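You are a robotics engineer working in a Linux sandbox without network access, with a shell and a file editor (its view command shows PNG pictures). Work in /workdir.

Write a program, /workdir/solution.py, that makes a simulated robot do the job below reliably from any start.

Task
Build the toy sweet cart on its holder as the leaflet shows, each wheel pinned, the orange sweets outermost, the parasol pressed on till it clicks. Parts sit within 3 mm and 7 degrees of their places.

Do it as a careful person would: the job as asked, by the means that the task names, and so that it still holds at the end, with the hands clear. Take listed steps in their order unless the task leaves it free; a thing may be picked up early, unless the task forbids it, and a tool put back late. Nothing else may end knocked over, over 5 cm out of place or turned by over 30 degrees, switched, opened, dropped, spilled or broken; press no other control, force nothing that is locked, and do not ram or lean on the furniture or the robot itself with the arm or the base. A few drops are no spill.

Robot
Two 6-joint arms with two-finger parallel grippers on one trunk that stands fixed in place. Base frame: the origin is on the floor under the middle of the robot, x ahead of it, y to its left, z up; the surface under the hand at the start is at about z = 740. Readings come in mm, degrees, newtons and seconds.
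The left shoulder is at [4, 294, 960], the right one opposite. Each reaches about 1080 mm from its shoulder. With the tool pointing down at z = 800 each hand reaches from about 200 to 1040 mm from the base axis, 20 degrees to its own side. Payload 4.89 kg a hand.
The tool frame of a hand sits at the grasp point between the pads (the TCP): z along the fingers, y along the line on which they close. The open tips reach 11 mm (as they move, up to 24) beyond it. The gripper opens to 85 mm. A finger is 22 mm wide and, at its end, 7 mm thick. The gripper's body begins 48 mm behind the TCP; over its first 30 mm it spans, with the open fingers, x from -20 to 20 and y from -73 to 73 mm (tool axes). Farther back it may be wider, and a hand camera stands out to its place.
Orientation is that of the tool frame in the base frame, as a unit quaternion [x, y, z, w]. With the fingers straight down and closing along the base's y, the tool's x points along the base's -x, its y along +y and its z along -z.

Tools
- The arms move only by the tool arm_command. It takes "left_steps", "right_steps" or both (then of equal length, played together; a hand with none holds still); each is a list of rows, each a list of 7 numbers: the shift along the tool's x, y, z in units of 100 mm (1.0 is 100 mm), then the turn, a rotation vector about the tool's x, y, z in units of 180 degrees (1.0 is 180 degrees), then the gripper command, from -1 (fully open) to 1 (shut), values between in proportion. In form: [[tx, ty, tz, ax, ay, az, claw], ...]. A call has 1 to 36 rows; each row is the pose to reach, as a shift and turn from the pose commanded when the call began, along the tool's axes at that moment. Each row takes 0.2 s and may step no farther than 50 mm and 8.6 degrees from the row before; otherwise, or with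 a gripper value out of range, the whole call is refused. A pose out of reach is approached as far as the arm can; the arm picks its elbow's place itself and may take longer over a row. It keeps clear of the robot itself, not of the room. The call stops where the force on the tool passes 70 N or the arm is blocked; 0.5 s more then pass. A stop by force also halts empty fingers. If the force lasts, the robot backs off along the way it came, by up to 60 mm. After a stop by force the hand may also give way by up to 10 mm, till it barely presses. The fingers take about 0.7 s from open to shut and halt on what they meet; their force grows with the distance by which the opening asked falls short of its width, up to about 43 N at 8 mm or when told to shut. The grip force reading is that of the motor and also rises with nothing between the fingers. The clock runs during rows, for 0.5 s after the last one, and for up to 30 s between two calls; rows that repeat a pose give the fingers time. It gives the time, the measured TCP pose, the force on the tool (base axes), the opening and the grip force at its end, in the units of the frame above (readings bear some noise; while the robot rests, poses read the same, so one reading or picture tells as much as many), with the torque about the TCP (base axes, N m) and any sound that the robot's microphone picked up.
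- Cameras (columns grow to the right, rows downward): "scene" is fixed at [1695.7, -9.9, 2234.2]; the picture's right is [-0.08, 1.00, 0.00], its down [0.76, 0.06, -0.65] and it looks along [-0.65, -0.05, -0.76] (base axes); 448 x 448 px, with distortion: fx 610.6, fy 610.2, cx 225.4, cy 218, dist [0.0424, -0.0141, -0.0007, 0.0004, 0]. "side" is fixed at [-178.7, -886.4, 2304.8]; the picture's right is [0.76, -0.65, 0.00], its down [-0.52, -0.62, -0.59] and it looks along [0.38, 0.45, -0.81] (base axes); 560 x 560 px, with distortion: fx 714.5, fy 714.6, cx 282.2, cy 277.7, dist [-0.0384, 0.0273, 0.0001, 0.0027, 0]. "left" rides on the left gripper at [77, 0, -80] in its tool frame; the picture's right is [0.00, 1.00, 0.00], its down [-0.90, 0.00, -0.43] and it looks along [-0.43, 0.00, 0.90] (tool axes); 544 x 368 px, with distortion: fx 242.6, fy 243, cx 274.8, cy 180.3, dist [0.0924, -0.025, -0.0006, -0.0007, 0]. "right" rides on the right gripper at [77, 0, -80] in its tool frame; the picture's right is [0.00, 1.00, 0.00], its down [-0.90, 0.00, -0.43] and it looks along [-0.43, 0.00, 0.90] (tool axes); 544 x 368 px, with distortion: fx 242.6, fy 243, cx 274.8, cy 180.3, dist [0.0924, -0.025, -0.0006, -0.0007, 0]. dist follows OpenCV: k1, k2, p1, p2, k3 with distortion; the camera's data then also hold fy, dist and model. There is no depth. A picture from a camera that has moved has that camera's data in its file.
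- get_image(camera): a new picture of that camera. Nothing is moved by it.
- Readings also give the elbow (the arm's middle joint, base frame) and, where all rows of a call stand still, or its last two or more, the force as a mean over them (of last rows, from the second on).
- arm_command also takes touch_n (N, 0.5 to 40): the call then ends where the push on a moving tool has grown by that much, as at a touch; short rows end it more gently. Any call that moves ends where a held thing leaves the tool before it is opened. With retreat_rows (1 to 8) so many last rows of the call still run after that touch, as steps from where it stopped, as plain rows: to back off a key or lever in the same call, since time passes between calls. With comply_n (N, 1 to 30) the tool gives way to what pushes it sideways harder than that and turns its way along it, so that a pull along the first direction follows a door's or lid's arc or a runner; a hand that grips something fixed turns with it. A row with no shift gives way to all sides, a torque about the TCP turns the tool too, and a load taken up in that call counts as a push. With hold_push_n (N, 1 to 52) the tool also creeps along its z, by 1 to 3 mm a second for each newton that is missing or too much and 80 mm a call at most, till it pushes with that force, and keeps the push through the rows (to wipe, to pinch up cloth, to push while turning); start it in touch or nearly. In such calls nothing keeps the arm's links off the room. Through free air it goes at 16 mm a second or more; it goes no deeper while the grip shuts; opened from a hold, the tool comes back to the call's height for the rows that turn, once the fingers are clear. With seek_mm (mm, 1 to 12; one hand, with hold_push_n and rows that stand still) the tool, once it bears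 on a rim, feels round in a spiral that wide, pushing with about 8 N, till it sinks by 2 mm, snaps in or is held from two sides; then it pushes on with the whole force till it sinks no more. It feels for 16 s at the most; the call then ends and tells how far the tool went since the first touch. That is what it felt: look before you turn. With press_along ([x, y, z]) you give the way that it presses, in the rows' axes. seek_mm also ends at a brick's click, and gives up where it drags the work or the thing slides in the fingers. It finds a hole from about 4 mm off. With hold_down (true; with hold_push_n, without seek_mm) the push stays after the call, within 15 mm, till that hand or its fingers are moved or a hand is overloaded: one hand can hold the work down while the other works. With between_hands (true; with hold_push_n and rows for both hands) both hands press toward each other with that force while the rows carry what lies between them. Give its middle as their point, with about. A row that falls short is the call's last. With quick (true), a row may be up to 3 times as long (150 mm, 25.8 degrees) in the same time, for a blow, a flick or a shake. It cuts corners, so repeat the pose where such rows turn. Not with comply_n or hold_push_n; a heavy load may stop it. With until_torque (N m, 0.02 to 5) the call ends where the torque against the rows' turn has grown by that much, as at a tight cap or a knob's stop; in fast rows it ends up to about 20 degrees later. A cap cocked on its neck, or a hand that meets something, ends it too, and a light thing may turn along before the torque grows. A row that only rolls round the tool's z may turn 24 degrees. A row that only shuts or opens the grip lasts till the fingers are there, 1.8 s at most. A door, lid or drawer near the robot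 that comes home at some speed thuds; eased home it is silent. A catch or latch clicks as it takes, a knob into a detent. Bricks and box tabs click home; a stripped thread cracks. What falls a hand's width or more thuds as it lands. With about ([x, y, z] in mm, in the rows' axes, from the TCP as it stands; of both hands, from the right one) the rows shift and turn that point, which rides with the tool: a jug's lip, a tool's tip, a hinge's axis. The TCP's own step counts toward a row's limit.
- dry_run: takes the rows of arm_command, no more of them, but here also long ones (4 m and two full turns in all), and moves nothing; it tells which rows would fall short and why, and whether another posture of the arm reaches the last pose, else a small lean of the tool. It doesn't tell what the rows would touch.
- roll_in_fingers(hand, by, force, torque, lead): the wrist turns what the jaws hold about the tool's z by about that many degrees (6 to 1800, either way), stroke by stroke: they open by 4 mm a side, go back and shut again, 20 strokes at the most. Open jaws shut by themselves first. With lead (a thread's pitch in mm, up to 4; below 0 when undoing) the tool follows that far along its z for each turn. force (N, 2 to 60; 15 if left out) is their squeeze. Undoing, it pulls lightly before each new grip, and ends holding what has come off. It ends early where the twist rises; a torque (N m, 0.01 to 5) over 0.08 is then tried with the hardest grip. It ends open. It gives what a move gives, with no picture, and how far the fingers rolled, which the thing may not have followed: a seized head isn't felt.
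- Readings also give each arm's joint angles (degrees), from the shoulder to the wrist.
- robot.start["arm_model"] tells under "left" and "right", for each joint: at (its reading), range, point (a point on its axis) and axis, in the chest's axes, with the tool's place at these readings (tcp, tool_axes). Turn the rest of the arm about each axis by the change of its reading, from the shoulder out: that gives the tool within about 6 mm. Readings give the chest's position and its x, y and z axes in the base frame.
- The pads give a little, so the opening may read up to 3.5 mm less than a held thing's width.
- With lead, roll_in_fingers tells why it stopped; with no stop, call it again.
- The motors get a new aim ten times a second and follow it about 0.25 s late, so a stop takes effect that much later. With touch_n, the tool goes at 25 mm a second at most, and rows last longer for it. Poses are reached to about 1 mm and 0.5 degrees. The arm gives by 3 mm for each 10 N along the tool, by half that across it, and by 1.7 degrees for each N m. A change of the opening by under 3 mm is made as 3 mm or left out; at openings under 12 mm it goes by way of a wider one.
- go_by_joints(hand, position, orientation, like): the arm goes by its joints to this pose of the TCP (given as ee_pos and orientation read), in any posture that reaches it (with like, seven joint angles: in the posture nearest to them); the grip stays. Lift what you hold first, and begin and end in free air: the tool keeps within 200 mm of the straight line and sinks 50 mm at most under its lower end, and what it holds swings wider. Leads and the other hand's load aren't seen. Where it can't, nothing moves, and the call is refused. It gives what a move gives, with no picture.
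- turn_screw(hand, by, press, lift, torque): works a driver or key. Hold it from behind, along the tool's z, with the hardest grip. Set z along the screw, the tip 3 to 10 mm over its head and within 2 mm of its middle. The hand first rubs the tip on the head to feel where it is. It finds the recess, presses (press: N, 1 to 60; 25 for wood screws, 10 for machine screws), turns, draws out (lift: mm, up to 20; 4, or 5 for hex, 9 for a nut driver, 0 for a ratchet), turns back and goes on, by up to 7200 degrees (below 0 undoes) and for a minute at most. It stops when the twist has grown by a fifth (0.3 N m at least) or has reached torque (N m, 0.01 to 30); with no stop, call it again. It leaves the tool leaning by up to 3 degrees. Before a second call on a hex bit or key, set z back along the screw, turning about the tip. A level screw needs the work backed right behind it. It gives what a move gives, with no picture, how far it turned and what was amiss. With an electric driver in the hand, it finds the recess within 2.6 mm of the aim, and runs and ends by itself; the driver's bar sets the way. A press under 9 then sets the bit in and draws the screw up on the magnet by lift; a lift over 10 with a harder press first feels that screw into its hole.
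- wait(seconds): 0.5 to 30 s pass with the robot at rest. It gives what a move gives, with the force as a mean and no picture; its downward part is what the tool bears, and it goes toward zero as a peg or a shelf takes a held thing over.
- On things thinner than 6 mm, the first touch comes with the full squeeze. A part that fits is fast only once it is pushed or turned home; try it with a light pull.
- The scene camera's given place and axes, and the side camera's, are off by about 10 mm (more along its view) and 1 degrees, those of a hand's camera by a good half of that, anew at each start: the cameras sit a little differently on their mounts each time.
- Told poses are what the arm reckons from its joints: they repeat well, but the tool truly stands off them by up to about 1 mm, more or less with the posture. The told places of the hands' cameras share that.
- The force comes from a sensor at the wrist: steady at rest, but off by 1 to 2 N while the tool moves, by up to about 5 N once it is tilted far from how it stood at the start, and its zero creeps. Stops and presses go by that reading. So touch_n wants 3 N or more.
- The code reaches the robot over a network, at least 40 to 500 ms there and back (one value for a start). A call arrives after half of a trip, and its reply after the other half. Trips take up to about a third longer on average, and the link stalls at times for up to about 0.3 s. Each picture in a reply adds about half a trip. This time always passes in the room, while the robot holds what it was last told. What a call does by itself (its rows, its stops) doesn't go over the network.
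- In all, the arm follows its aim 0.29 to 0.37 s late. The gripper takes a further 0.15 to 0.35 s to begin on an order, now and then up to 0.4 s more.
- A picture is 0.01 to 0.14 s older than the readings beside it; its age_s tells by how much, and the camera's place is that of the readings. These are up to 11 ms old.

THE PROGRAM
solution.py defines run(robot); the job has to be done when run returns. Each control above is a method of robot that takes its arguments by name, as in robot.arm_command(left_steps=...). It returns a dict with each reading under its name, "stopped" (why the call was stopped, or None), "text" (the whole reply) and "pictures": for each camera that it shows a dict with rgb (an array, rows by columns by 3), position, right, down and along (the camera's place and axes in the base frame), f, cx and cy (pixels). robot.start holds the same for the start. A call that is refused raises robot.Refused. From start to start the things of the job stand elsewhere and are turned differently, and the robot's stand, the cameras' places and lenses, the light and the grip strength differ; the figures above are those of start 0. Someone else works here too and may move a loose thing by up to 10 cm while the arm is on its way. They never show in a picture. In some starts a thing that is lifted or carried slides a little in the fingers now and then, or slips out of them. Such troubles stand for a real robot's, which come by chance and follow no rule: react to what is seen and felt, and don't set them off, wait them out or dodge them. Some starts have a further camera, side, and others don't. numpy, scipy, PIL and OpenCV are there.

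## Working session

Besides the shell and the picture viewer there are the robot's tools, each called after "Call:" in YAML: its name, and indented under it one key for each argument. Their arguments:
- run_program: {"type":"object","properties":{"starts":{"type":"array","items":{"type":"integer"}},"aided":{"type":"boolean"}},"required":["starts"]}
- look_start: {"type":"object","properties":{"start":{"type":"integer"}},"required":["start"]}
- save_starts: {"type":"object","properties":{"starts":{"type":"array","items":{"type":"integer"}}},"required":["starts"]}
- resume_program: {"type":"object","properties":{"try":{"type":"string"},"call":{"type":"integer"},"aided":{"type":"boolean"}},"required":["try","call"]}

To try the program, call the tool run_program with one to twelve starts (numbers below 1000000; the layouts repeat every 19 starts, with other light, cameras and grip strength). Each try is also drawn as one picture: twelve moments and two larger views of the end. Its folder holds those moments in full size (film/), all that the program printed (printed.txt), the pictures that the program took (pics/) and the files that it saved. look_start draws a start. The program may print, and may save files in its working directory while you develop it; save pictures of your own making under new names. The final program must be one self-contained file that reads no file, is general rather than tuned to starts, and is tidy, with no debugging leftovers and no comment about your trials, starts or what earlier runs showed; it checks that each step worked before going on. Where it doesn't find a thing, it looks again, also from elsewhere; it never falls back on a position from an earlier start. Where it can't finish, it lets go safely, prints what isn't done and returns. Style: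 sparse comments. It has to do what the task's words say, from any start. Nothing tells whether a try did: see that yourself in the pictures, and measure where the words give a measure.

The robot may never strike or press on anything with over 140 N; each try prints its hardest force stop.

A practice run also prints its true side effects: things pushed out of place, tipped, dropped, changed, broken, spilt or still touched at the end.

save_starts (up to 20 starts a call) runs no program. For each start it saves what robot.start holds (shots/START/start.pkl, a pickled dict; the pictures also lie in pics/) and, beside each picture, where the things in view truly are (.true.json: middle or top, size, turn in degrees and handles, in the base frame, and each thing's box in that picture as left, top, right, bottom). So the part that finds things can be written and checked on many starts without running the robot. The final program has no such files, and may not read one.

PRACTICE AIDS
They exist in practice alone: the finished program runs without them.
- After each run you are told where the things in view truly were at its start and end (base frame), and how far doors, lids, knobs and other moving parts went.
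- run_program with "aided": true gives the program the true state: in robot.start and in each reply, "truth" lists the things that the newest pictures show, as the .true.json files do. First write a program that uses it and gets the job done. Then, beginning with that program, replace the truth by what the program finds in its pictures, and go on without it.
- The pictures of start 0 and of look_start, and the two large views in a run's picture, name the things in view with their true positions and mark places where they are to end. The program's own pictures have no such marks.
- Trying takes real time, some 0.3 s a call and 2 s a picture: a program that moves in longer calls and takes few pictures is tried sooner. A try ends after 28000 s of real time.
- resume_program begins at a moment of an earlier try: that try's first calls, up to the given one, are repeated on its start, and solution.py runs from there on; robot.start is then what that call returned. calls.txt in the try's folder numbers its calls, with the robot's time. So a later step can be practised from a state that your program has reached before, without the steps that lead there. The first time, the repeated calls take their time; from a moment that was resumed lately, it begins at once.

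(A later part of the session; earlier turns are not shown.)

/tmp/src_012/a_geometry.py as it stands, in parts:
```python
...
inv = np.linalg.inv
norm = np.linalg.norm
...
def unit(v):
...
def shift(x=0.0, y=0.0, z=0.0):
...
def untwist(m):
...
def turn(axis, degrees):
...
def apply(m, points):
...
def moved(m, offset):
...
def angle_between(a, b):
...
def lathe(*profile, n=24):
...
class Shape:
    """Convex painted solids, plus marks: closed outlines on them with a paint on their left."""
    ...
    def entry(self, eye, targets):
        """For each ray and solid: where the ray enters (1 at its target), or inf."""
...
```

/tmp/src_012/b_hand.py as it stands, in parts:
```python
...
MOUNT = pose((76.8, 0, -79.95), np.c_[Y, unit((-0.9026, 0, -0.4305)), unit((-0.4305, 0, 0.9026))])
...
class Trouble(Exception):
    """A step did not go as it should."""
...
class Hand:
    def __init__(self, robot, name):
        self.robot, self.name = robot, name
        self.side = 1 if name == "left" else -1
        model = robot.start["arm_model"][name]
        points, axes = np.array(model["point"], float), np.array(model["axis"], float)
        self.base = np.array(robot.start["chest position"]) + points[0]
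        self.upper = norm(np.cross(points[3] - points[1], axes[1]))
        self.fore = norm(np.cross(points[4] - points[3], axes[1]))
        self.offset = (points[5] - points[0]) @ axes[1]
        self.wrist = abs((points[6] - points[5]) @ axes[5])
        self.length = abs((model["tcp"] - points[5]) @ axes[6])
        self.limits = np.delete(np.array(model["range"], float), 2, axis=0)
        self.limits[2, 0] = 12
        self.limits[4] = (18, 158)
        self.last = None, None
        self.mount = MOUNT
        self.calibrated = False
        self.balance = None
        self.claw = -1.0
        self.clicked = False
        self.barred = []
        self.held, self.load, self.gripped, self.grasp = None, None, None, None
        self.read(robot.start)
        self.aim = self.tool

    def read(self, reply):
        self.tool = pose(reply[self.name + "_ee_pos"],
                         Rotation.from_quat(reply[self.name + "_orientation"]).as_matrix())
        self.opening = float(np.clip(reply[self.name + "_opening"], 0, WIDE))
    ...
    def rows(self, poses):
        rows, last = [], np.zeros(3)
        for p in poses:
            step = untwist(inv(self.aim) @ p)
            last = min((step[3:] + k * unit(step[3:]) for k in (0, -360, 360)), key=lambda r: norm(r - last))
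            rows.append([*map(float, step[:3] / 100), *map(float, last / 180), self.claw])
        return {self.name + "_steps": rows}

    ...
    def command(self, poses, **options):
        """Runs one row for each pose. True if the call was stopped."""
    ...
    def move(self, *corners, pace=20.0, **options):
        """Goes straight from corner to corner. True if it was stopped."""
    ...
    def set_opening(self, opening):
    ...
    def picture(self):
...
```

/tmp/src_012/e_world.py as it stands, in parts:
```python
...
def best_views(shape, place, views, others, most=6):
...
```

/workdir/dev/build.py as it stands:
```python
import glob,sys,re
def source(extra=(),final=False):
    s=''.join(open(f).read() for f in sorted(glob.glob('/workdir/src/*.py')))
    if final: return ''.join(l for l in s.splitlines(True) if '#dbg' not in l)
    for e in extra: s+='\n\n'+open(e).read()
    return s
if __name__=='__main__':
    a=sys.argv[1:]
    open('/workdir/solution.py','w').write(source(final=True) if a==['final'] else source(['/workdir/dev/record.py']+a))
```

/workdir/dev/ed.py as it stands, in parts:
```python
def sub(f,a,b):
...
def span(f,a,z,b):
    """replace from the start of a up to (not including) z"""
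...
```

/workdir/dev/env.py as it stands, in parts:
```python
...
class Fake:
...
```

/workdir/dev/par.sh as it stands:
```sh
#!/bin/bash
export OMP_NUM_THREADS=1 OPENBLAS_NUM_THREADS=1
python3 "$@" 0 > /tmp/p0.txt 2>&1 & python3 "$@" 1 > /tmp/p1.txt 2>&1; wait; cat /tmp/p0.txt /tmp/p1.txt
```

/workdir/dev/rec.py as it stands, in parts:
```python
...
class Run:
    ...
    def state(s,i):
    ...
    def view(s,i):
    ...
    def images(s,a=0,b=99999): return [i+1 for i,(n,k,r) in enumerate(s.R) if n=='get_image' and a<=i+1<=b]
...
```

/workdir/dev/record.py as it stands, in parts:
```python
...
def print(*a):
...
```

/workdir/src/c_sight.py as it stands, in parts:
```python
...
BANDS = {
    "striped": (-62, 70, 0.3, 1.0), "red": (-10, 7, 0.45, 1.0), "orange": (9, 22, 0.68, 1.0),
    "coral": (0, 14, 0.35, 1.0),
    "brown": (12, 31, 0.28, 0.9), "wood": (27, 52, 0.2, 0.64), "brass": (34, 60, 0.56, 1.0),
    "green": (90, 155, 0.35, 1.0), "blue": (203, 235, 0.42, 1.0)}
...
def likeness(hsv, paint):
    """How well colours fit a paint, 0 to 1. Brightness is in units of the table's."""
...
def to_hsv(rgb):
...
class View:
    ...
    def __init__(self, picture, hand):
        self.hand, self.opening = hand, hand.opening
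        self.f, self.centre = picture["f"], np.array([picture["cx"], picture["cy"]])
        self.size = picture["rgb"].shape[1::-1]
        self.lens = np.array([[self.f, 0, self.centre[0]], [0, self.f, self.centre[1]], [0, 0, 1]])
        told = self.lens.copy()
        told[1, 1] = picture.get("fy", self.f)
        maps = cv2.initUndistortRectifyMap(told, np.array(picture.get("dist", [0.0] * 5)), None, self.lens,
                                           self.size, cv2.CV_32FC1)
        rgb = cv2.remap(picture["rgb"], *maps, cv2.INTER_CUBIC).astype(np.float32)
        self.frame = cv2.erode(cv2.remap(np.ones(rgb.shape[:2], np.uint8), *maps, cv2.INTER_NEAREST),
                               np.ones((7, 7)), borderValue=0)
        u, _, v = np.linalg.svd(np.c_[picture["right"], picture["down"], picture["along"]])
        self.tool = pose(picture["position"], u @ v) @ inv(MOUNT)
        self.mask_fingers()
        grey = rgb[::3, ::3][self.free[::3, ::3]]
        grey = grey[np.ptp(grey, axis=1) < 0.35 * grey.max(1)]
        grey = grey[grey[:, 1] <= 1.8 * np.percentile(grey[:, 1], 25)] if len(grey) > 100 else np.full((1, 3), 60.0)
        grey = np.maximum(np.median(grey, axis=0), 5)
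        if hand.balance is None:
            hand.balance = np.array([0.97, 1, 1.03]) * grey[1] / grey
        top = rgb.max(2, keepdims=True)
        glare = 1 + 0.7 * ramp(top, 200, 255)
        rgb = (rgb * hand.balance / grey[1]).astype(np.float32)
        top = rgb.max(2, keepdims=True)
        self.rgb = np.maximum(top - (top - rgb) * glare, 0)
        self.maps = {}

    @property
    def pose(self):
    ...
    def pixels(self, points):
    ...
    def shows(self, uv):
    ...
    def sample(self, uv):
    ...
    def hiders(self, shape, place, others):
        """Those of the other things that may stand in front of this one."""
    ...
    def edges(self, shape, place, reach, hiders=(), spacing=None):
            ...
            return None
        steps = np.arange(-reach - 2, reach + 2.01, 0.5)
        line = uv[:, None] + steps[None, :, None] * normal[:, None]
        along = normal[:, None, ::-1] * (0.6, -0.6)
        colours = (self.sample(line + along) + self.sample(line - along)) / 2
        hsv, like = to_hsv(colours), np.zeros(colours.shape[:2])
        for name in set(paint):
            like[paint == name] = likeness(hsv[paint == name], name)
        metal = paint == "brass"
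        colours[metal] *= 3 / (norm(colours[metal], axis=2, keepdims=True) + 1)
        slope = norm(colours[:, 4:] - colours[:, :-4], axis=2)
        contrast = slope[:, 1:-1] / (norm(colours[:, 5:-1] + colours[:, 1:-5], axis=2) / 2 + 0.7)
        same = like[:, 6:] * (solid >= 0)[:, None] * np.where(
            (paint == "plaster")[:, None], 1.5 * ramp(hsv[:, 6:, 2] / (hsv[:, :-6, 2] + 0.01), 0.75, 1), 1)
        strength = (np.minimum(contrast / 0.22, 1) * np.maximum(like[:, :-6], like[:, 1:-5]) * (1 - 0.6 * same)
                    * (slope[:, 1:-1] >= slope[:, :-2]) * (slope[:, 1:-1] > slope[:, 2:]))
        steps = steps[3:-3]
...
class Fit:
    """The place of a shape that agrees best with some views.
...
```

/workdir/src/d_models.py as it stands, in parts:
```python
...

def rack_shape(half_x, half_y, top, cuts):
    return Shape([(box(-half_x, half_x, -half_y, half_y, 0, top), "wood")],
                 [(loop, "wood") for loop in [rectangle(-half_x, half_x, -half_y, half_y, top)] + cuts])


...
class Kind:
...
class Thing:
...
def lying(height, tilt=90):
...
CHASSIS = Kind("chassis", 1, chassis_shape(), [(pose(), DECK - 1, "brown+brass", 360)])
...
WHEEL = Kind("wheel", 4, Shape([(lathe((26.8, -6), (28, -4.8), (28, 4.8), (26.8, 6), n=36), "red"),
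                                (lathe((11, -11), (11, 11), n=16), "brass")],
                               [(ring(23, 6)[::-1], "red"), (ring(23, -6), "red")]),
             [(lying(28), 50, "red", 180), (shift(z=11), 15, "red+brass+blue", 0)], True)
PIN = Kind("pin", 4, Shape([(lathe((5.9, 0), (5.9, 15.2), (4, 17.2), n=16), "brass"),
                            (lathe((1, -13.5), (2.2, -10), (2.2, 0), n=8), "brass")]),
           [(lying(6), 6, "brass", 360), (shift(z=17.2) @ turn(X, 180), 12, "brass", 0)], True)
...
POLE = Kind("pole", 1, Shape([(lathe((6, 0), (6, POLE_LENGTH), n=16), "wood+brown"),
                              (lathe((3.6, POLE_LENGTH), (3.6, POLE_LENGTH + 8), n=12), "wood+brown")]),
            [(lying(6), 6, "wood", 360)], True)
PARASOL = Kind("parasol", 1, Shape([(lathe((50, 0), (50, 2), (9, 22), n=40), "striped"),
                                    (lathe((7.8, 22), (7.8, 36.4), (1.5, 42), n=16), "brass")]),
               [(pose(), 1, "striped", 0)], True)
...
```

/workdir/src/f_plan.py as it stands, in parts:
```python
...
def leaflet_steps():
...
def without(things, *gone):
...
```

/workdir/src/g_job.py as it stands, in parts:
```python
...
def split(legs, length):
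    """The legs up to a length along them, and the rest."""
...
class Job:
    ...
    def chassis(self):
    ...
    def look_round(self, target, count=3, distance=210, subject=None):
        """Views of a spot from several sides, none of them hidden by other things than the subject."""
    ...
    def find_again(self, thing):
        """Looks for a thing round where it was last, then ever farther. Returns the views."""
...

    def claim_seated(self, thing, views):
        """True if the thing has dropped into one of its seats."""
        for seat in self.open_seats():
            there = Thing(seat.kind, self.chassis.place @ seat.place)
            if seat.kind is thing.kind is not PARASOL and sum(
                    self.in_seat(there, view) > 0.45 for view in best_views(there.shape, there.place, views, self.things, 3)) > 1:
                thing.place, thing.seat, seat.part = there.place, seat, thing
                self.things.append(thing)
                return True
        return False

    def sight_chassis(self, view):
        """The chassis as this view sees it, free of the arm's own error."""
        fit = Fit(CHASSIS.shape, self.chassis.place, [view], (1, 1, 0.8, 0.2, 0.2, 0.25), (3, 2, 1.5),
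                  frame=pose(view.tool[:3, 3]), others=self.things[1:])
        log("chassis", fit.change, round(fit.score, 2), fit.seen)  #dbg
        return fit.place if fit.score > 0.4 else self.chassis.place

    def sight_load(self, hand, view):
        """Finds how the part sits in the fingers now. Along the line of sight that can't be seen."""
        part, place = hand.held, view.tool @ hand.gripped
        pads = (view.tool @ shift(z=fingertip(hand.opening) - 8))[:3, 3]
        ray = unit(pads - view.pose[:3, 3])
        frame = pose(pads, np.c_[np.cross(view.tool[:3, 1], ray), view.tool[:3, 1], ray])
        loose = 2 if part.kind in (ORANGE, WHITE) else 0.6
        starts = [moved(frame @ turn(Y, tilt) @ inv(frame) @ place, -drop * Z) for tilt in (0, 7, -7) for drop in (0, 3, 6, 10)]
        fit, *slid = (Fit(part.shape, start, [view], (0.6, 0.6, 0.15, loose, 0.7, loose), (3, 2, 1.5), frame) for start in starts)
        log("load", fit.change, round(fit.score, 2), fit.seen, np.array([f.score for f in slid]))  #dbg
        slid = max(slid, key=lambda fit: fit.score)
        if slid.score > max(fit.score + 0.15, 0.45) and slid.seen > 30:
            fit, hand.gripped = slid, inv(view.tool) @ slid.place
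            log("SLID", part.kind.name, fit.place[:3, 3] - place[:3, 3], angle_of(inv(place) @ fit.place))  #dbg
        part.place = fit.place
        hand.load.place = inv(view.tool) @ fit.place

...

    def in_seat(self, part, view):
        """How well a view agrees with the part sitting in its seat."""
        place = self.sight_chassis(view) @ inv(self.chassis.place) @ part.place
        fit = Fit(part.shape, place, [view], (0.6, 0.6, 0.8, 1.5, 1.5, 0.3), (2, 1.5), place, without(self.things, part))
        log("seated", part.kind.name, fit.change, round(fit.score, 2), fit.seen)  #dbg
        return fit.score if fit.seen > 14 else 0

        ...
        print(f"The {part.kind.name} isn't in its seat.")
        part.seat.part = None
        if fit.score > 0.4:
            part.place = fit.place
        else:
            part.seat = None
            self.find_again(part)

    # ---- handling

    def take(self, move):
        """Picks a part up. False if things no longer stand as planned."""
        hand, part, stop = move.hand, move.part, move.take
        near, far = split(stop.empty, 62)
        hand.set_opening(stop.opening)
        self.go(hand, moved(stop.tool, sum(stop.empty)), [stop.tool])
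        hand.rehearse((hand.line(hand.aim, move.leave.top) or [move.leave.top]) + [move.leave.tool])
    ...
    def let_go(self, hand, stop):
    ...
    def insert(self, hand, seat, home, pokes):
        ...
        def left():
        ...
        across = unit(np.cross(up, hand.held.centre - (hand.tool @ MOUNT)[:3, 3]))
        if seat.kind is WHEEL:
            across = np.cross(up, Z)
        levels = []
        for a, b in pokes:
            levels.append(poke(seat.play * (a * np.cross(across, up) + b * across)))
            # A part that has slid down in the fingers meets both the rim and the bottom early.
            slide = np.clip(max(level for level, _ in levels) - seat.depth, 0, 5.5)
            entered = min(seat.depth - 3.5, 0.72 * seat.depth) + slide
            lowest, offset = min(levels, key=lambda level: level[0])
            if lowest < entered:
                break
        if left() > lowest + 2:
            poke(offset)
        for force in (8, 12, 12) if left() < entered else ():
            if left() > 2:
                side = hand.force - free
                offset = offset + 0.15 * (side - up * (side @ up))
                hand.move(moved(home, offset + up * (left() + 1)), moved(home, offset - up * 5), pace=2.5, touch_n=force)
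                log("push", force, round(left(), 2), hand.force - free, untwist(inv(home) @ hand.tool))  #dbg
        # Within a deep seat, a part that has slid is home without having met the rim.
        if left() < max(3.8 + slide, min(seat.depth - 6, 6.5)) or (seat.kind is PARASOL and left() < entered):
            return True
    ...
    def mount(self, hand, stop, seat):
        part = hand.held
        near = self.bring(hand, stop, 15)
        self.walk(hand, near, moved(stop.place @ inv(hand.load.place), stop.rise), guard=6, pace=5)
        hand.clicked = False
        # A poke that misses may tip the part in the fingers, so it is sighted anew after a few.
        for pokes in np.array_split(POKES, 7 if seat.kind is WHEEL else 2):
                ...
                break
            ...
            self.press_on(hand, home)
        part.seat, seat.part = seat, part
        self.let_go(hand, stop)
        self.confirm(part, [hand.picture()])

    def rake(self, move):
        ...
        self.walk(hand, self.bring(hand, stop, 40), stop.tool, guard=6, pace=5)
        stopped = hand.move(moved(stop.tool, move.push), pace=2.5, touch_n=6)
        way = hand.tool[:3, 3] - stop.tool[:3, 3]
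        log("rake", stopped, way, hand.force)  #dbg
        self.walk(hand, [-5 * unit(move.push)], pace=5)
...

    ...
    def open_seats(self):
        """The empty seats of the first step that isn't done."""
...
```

```bash
cd /workdir; export OMP_NUM_THREADS=1; cat > /tmp/e.py <<'E'
exec(open('dev/ed.py').read())
sub('src/b_hand.py','''            last = min((step[3:] + k * unit(step[3:]) for k in (0, -360, 360)), key=lambda r: norm(r - last))
''','''            lap = 360 * unit(step[3:]) * (norm(step[3:]) > 1)
            last = min((step[3:] + k * lap for k in (0, -1, 1)), key=lambda r: norm(r - last))
''')
sub('src/b_hand.py','''        self.aim = self.tool

    def read''','''        self.aim = self.tool
        offset = apply(inv(self.tool), robot.start["pictures"][name]["position"]) - MOUNT[:3, 3]
        self.told_mount = moved(MOUNT, offset * (norm(offset) > 1.5))

    def read''')
sub('src/c_sight.py','u @ v) @ inv(MOUNT)','u @ v) @ inv(hand.told_mount)')
E
python3 /tmp/e.py; cat dev/ed.py; cat > /tmp/b.py <<'E'
exec(open('/workdir/dev/rec.py').read())
def told(S,c):
    p=S['pictures'][c]; T=pose(S[c+'_ee_pos'],Rotation.from_quat(S[c+'_orientation']).as_matrix())
    u,_,v=np.linalg.svd(np.c_[p['right'],p['down'],p['along']]); return untwist(inv(T)@pose(p['position'],u@v)@inv(MOUNT)).round(2)
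A=np.array([told(pickle.load(open(f'shots/{n}/start.pkl','rb')),c) for n in range(39) for c in ('left','right')])
k=norm(A[:,:3],axis=1)>1.1; print(np.flatnonzero(k)/2,A[k]); print(A[~k].mean(0),A[~k].std(0))
E
python3 /tmp/b.py
cat > dev/t_pin.py <<'E'
exec(open('/workdir/dev/rec.py').read())
BANDS['bronze']=(20,60,.5,1)
def pin(paint): return Shape([(lathe((5.9, 0), (5.9, 15.2), (4, 17.2), n=16), paint),(lathe((1, -13.5), (2.2, -10), (2.2, 0), n=8), paint)])
SH={'brass':pin('brass'),'bronze':pin('bronze')}
runs=sorted(os.path.basename(p) for p in glob.glob('runs/'+sys.argv[1]))[int(sys.argv[2])::2]
seats=leaflet_steps()[1]; out=[]
for run in runs:
    r=Run(run)
    if run=='013_start38':
        for h in r.H.values(): h.told_mount=MOUNT
    for i in r.images(60):
        things=r.state(i); ch=things[0]
        if not any(t.kind is WHEEL and t.seat is not None for t in things) or any(h.held for h in r.H.values()): continue
        v=None
        for k,s in enumerate(seats):
            P=ch.place@s.place
            if not any(t.kind is WHEEL and t.seat is not None and norm(t.centre-P[:3,3])<40 for t in things): continue
            there=[t for t in things if t.kind is PIN and norm(t.place[:3,3]-P[:3,3])<5]
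            if run=='013_start38' and i>262 and k==2: there=there or [None]
            pos=np.array(next(iter(r.R[i-1][2]['pictures'].values()))['position'])
            if norm(pos-P[:3,3])>300: continue
            if v is None:
                v,things=r.view(i); ch=things[0]; there=[t for t in things if t.kind is PIN and norm(t.place[:3,3]-P[:3,3])<5] or [x for x in there if x is None]
                f=Fit(CHASSIS.shape,ch.place,[v],(1,1,.8,.2,.2,.25),(3,2,1.5),frame=pose(v.tool[:3,3]),others=things[1:]); v.tool=ch.place@inv(f.place)@v.tool
            oth=without(things,*there)
            fs=[Fit(sh,P,[v],(.8,.8,1,2,2,.3),(2,1.5),P,oth) for sh in SH.values()]
            if fs[0].seen>14:
                pts=apply(P,PIN.shape.core); pts=pts[pts[:,2]>P[2,3]+2]; uv=v.pixels(apply(inv(v.pose),pts)); ok=v.shows(uv)
                for o in v.hiders(PIN.shape,P,oth):
                    b=inv(o.place); ok&=~(o.shape.entry(apply(b,v.pose[:3,3]),apply(b,pts))<1).any(1)
                hsv=to_hsv(v.sample(uv[ok][None])) if ok.any() else np.zeros((1,1,3))
                out.append((run,i,k,bool(there),fs[0].seen,fs[0].score,fs[1].score,likeness(hsv,'brass').mean(),likeness(hsv,'bronze').mean(),ok.sum(),angle_between(pos-P[:3,3],Z)))
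pickle.dump(out,open(f'/tmp/pin{sys.argv[2]}.pkl','wb'))
E
time dev/par.sh dev/t_pin.py "01[23]_*"
```

```text
def sub(f,a,b):
    f='/workdir/src/'+f; s=open(f).read(); assert s.count(a)==1,(f,s.count(a),a); open(f,'w').write(s.replace(a,b))
def span(f,a,z,b):
    """replace from the start of a up to (not including) z"""
    f='/workdir/src/'+f; s=open(f).read(); assert s.count(a)==1,(f,s.count(a),a); i=s.index(a); j=s.index(z,i+len(a)) if z else len(s); open(f,'w').write(s[:i]+b+s[j:])
[15.  38.5] [[-1.39  0.81  2.85 -0.14  0.08 -0.09]
 [-3.01 -0.31  7.44  0.01 -0.01 -0.07]]
[ 0.11 -0.01  0.06 -0.01  0.01  0.01] [0.39 0.38 0.16 0.06 0.06 0.06]Traceback (most recent call last):
  File "/tmp/e.py", line 2, in <module>
    sub('src/b_hand.py','''            last = min((step[3:] + k * unit(step[3:]) for k in (0, -360, 360)), key=lambda r: norm(r - last))
    ~~~^^^^^^^^^^^^^^^^^^^^^^^^^^^^^^^^^^^^^^^^^^^^^^^^^^^^^^^^^^^^^^^^^^^^^^^^^^^^^^^^^^^^^^^^^^^^^^^^^^^^^^^^^^^^^^^^^^^^^^^^^^^^^^^^^
    ''','''            lap = 360 * unit(step[3:]) * (norm(step[3:]) > 1)
    ^^^^^^^^^^^^^^^^^^^^^^^^^^^^^^^^^^^^^^^^^^^^^^^^^^^^^^^^^^^^^^^^^^^^
                last = min((step[3:] + k * lap for k in (0, -1, 1)), key=lambda r: norm(r - last))
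                ^^^^^^^^^^^^^^^^^^^^^^^^^^^^^^^^^^^^^^^^^^^^^^^^^^^^^^^^^^^^^^^^^^^^^^^^^^^^^^^^^^
    ''')
    ^^^^
  File "<string>", line 2, in sub
FileNotFoundError: [Errno 2] No such file or directory: '/workdir/src/src/b_hand.py'

real	0m39.935s
user	1m4.379s
sys	0m1.447s
```

```bash
cd /workdir; export OMP_NUM_THREADS=1; sed -i "s#'src/#'#" /tmp/e.py; python3 /tmp/e.py; cat > /tmp/b.py <<'E'
import pickle,numpy as np
np.set_printoptions(suppress=True,precision=2,linewidth=200)
D=pickle.load(open('/tmp/pin0.pkl','rb'))+pickle.load(open('/tmp/pin1.pkl','rb'))
A=np.array([d[3:] for d in D],float); y=A[:,0]>0; print(y.sum(),(~y).sum())
for c,n in ((2,'edge brass'),(3,'edge bronze'),(4,'fill brass'),(5,'fill bronze')):
    k=A[:,1]>25
    print(n,'pos',np.percentile(A[y&k,c],(0,1,5,25,50)),'neg',np.percentile(A[~y&k,c],(50,75,95,99,100)))
for d in sorted((d for d in D if d[3] and d[4]>25),key=lambda d:d[6])[:10]: print(d[:5],np.array(d[5:]))
for d in sorted((d for d in D if not d[3] and d[4]>25),key=lambda d:-d[6])[:10]: print(d[:5],np.array(d[5:]))
E
python3 /tmp/b.py
```

```text
1262 417
edge brass pos [0.08 0.22 0.3  0.47 0.64] neg [0.05 0.16 0.25 0.32 0.41]
edge bronze pos [0.17 0.41 0.47 0.59 0.67] neg [0.18 0.28 0.46 0.59 0.62]
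fill brass pos [0.48 0.6  0.71 0.86 0.94] neg [0.21 0.62 0.8  0.84 0.92]
fill bronze pos [0.72 0.86 0.93 0.99 1.  ] neg [0.54 0.76 0.99 1.   1.  ]
('012_start31', 247, 2, True, 32) [  0.08   0.17   0.98   1.   174.    61.17]
('013_start42', 550, 2, True, 27) [  0.29   0.31   0.97   1.   167.    25.17]
('013_start42', 273, 0, True, 26) [  0.31   0.34   0.95   0.98 110.    59.85]
('013_start46', 344, 3, True, 47) [  0.27   0.34   0.9    0.93 256.    62.84]
('013_start39', 552, 2, True, 39) [  0.36   0.35   0.95   1.   257.    25.03]
('013_start39', 546, 3, True, 31) [  0.55   0.37   1.     1.   257.     6.6 ]
('013_start46', 299, 1, True, 47) [  0.36   0.38   0.96   0.98 256.    69.84]
('012_start19', 260, 1, True, 46) [  0.3    0.4    0.97   0.99 257.    70.44]
('012_start35', 207, 1, True, 45) [  0.38   0.4    0.88   0.9  257.    70.42]
('013_start40', 192, 1, True, 44) [  0.49   0.4    0.93   0.95 257.    69.43]
('013_start38', 626, 3, False, 36) [  0.02   0.62   0.07   0.68 257.    14.33]
('012_start20', 145, 2, False, 41) [  0.21   0.62   0.43   0.77 257.     8.12]
('012_start35', 148, 0, False, 41) [  0.08   0.61   0.39   0.77 257.     8.75]
('012_start29', 132, 0, False, 40) [  0.01   0.6    0.27   0.79 257.     7.88]
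('013_start38', 519, 3, False, 40) [  0.01   0.58   0.07   0.7  257.    14.45]
('013_start38', 413, 3, False, 40) [  0.03   0.57   0.1    0.73 257.    14.31]
('013_start38', 812, 3, False, 40) [  0.01   0.56   0.09   0.73 257.    14.48]
('012_start20', 165, 3, False, 40) [  0.01   0.56   0.09   0.61 257.     9.68]
('012_start29', 151, 2, False, 40) [  0.16   0.55   0.38   0.77 257.     8.35]
('012_start31', 113, 0, False, 40) [  0.16   0.54   0.29   0.73 256.     9.1 ]
```

```bash
cd /workdir; export OMP_NUM_THREADS=1; sed -i 's/metal = paint == "brass"/metal = np.char.startswith(paint, "brass")/' src/c_sight.py; python3 - <<'E'
s=open('/workdir/dev/t_pin.py').read()
s=s.replace("BANDS['bronze']=(20,60,.5,1)","BANDS['bronze']=(20,36,.68,1); BANDS['b2']=(25,36,.6,1)")
s=s.replace("SH={'brass':pin('brass'),'bronze':pin('bronze')}","SH={k:pin(k) for k in ('brass','brass+bronze','bronze+brass','brass+b2')}")
s=s.replace("likeness(hsv,'brass').mean(),likeness(hsv,'bronze').mean()","fs[2].score,fs[3].score")
s=s.replace("""    if run=='013_start38':
        for h in r.H.values(): h.told_mount=MOUNT""","    for h in r.H.values(): h.told_mount=MOUNT")
open('/workdir/dev/t_pin.py','w').write(s)
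E
dev/par.sh dev/t_pin.py "01[23]_*"; sed -i "s/((2,'edge brass'),(3,'edge bronze'),(4,'fill brass'),(5,'fill bronze'))/((2,'brass'),(3,'brass+bronze'),(4,'same, no metal'),(5,'brass+b2'))/" /tmp/b.py; python3 /tmp/b.py | head -12
```

```text
1262 417
brass pos [0.08 0.22 0.3  0.47 0.64] neg [0.05 0.16 0.25 0.32 0.41]
brass+bronze pos [0.08 0.24 0.35 0.53 0.68] neg [0.06 0.17 0.25 0.32 0.41]
same, no metal pos [0.18 0.39 0.47 0.6  0.7 ] neg [0.11 0.21 0.31 0.37 0.4 ]
brass+b2 pos [0.09 0.29 0.36 0.53 0.68] neg [0.06 0.17 0.25 0.34 0.41]
('012_start31', 247, 2, True, 32) [  0.08   0.08   0.18   0.09 174.    61.17]
('013_start42', 234, 0, True, 27) [ 0.14  0.18  0.26  0.23 57.   41.66]
('013_start38', 1022, 0, True, 41) [  0.19   0.19   0.4    0.22 257.    57.91]
('013_start38', 922, 2, True, 43) [  0.21   0.22   0.42   0.26 257.    49.65]
('013_start38', 427, 2, True, 42) [  0.2    0.22   0.46   0.29 257.    49.6 ]
('013_start38', 262, 2, True, 43) [  0.22   0.22   0.48   0.22 257.    71.18]
('013_start38', 1029, 0, True, 42) [  0.22   0.23   0.39   0.23 257.    59.11]
```

```bash
cd /workdir; export OMP_NUM_THREADS=1; sed -i 's/metal = np.char.startswith(paint, "brass")/metal = paint == "brass"/' src/c_sight.py; cat > /tmp/e.py <<'E'
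exec(open('dev/ed.py').read())
sub('c_sight.py','''    "coral": (0, 14, 0.35, 1.0),
''','''    "coral": (0, 14, 0.35, 1.0), "bronze": (20, 36, 0.68, 1.0),
''')
sub('d_models.py','''def rack_shape(''','''def pin_shape(paint):
    return Shape([(lathe((5.9, 0), (5.9, 15.2), (4, 17.2), n=16), paint),
                  (lathe((1, -13.5), (2.2, -10), (2.2, 0), n=8), paint)])


def rack_shape(''')
span('d_models.py','PIN = Kind("pin"','SHORT = ','''PIN = Kind("pin", 4, pin_shape("brass"), [(lying(6), 6, "brass", 360), (shift(z=17.2) @ turn(X, 180), 12, "brass", 0)], True)
PIN_BY_WHEEL = pin_shape("brass+bronze")
''')
span('g_job.py','    def claim_seated(','    def sight_load(','''    def claim_seated(self, thing, views):
        """True if the thing has dropped into one of its seats."""
        for seat in self.open_seats():
            there = Thing(seat.kind, self.chassis.place @ seat.place)
            if seat.kind is thing.kind is not PARASOL:
                good = best_views(there.shape, there.place, views, self.things, 3)
                if len(good) > 1 and self.in_seat(there, good, 0.45):
                    thing.place, thing.seat, seat.part = there.place, seat, thing
                    self.things.append(thing)
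                    return True
        return False

    def sight_chassis(self, view):
        """The chassis as this view sees it, free of the arm's own error."""
        fit = Fit(CHASSIS.shape, self.chassis.place, [view], (1, 1, 0.8, 0.2, 0.2, 0.25), (3, 2, 1.5),
                  frame=pose(view.tool[:3, 3]), others=self.things[1:])
        log("chassis", fit.change, round(fit.score, 2), fit.seen)  #dbg
        return fit.place if fit.score > 0.25 else self.chassis.place

''')
span('g_job.py','    def in_seat(','    # ---- handling','''    def seat_fit(self, part, views, spreads, reaches):
        for view in views:
            if not view.trued:
                view.tool, view.trued = self.chassis.place @ inv(self.sight_chassis(view)) @ view.tool, True
        fit = Fit(PIN_BY_WHEEL if part.kind is PIN else part.shape, part.place, views, spreads, reaches,
                  part.place, without(self.things, part))
        log("seated", part.kind.name, len(views), fit.change, round(fit.score, 2), fit.seen)  #dbg
        return fit

    def in_seat(self, part, views, least):
        """Whether some views show the part, and no farther than a little from its seat."""
        fit = self.seat_fit(part, views, (1.2, 1.2, 2, 2, 2, 1), (3, 2, 1.5))
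        return fit.seen > 14 and fit.score > least and norm(fit.change[:3]) < 2.6

    def confirm(self, part, views):
        """Makes sure that a part is in its seat; if it isn't, finds where it is."""
        if views and self.in_seat(part, views, 0.42):
            return
        views = self.look_round(part.centre, 3, 190, subject=part)
        if self.in_seat(part, views, 0.3):
            return
        fit = self.seat_fit(part, views, (4, 4, 8, 8, 8, 4), (9, 6, 4, 3, 2, 1.5))
        if fit.score > 0.4 and norm(fit.change[:3]) < 2.2 and norm(fit.change[3:5]) < 5:
            return
        print(f"The {part.kind.name} isn't in its seat.")
        part.seat.part = None
        if fit.score > 0.4:
            part.place = fit.place
        else:
            part.seat = None
            self.find_again(part)

''')
sub('c_sight.py','''        self.maps = {}
''','''        self.maps = {}
        self.trued = False
''')
sub('g_job.py','min(seat.depth - 3.5, 0.72 * seat.depth) + slide','min(seat.depth - 4.8, 0.72 * seat.depth) + slide')
sub('g_job.py','for force in (8, 12, 12) if left() < entered else ():','for force in (8, 12, 12) if left() < max(entered, 4 + slide) else ():')
sub('g_job.py','''        part.seat, seat.part = seat, part
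        self.let_go(hand, stop)
        self.confirm(part, [hand.picture()])
''','''        flush = hand.clicked or (hand.tool[:3, 3] - home[:3, 3]) @ unit(stop.rise) < 2
        part.seat, seat.part = seat, part
        self.let_go(hand, stop)
        self.confirm(part, [hand.picture()] if flush else [])
''')
sub('g_job.py','''        stopped = hand.move(moved(stop.tool, move.push), pace=2.5, touch_n=6)
''','''        hand.move(moved(stop.tool, move.push), pace=2.5, touch_n=6)
''')
sub('g_job.py','log("rake", stopped, way','log("rake", way')
E
python3 /tmp/e.py; cat > dev/t_rev.py <<'E'
exec(open('/workdir/dev/rec.py').read())
import re
runs=sorted(os.path.basename(p) for p in glob.glob('runs/'+sys.argv[1]))[int(sys.argv[2])::2]
OUT=[]
def log(*a):
    if a[0]=='seated': OUT.append(a[1:])
for run in runs:
    r=Run(run); L=open(f'runs/{run}/log.txt').read().split('\n'); job=Job(Fake(r.S))
    if run=='013_start38':
        for h in r.H.values(): h.told_mount=MOUNT
    marks={}
    for l in L:
        m=re.match(r'(\d+) seated ([a-z ]+?) [\[\d]',l)
        if m: marks.setdefault(int(m.group(1)),[]).append(m.group(2))
    for i,names in marks.items():
        if r.R[i-1][0]!='get_image': continue
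        review=len(set(names))>3; single=len(names)==1 and r.R[i-3][0]=='arm_command' and len(next(v for k,v in r.R[i-3][1].items() if 'steps' in k))==2 and r.R[i-3][1].get('touch_n') is None
        if not (review or single): continue
        views=[]
        for j in r.images(0,i)[-4 if review else -1:]: v,things=r.view(j); views.append(v)
        job.things=things
        parts=[t for t in things if t.seat is not None]
        if single: parts=[min((t for t in parts if t.kind.name==names[0]),key=lambda t:norm(t.centre-v.tool[:3,3]),default=None)]
        for p in filter(None,parts):
            if not job.in_seat(p,views,.42): print(run,i,*OUT[-1])
print(len(OUT), {k:np.percentile([norm(o[2][:3]) for o in OUT if o[0]==k],(50,95,100)).round(1).tolist() for k in {o[0] for o in OUT}})
E
dev/par.sh dev/t_rev.py "01[23]_*"
```

```text
012_start25 195 wheel 1 [ 0.11  0.32  0.67  0.49 -0.6  -0.  ] 0.06 116
013_start38 230 pin 1 [ 0.61 -0.1   0.18 -0.94  0.15  0.01] 0.41 42
013_start38 1022 pin 1 [ 0.17 -0.75  0.33  1.1  -0.11  0.01] 0.39 41
013_start40 192 pin 1 [ 0.18  0.   -0.18 -0.24  0.14 -0.05] 0.37 46
013_start42 159 wheel 1 [ 1.11  1.78  1.91 -0.31  0.44  0.05] 0.86 176
013_start42 550 long board 4 [-2.95 -0.57  3.75  0.01  2.56 -0.16] 0.77 248
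340 {'wheel': [0.7, 1.4, 2.8], 'pin': [0.7, 1.3, 1.6], 'white sweet': [0.9, 1.4, 1.4], 'orange sweet': [1.2, 1.8, 2.3], 'long board': [1.1, 1.9, 4.8], 'pole': [0.5, 1.0, 1.2], 'short board': [0.8, 1.7, 2.5], 'parasol': [1.0, 2.2, 2.4]}
012_start29 304 pin 1 [-0.03 -0.11 -0.3  -0.58  0.08  0.01] 0.42 46
012_start33 190 wheel 1 [ 0.06  1.77 -1.04  1.64 -1.11 -0.02] 0.1 112
012_start33 224 wheel 1 [-0.35 -1.75  0.16  2.56  0.99  0.  ] 0.12 115
012_start33 424 pin 1 [-0.12  0.57 -0.03 -0.07 -0.09  0.01] 0.4 46
012_start45 344 short board 1 [ 0.37 -0.46  3.16  0.09  0.11 -0.04] 0.9 64
013_start41 201 pin 1 [ 0.51 -1.2   0.51  0.02  0.14  0.02] 0.39 46
013_start41 456 long board 1 [-2.06  1.37  3.69  2.21  1.91  0.04] 0.83 145
013_start41 475 long board 1 [-0.62  0.24  3.71  0.3  -0.33 -0.03] 0.86 132
013_start46 344 pin 1 [-0.15 -0.37 -0.25 -0.24 -0.04  0.  ] 0.35 47
326 {'white sweet': [0.9, 1.5, 1.8], 'pole': [0.5, 1.0, 1.1], 'parasol': [1.1, 2.0, 2.1], 'short board': [0.8, 1.8, 3.2], 'orange sweet': [1.1, 1.9, 2.6], 'pin': [0.6, 1.3, 2.1], 'wheel': [0.7, 1.5, 2.1], 'long board': [0.8, 2.7, 4.4]}
```

```bash
cd /workdir; cat > dev/drop.py <<'E'
_walk=Job.walk; _DROPPED=set(); _RNG=[]; _LIFTED=[None]
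def _walk2(s,hand,legs,*a,**k):
    if not _RNG: _RNG.append(np.random.default_rng(int(abs(s.chassis.place[0,3]*1000))))
    g=_RNG[0]; p=hand.held
    if p is not None and _LIFTED[0] is not hand.load:
        _LIFTED[0]=hand.load
        if p.kind not in _DROPPED and g.uniform()<{PIN:.1,WHEEL:.3,POLE:.7,PARASOL:.7}.get(p.kind,.45):
            _DROPPED.add(p.kind); h=g.uniform(30,100); near,far=split(legs,h)
            _walk(s,hand,near); w=hand.opening; claw=hand.claw
            hand.set_opening(w+5); hand.move(*[moved(hand.aim,o) for o in np.cumsum(far or [Z],axis=0)],pace=4); hand.claw=claw; hand.command([hand.aim]*2)
            print('HOOK drop',p.kind.name,round(h)); raise Trouble('it slipped out')
    return _walk(s,hand,legs,*a,**k)
Job.walk=_walk2
E
python3 dev/build.py dev/drop.py
```

```text
(no output)
```

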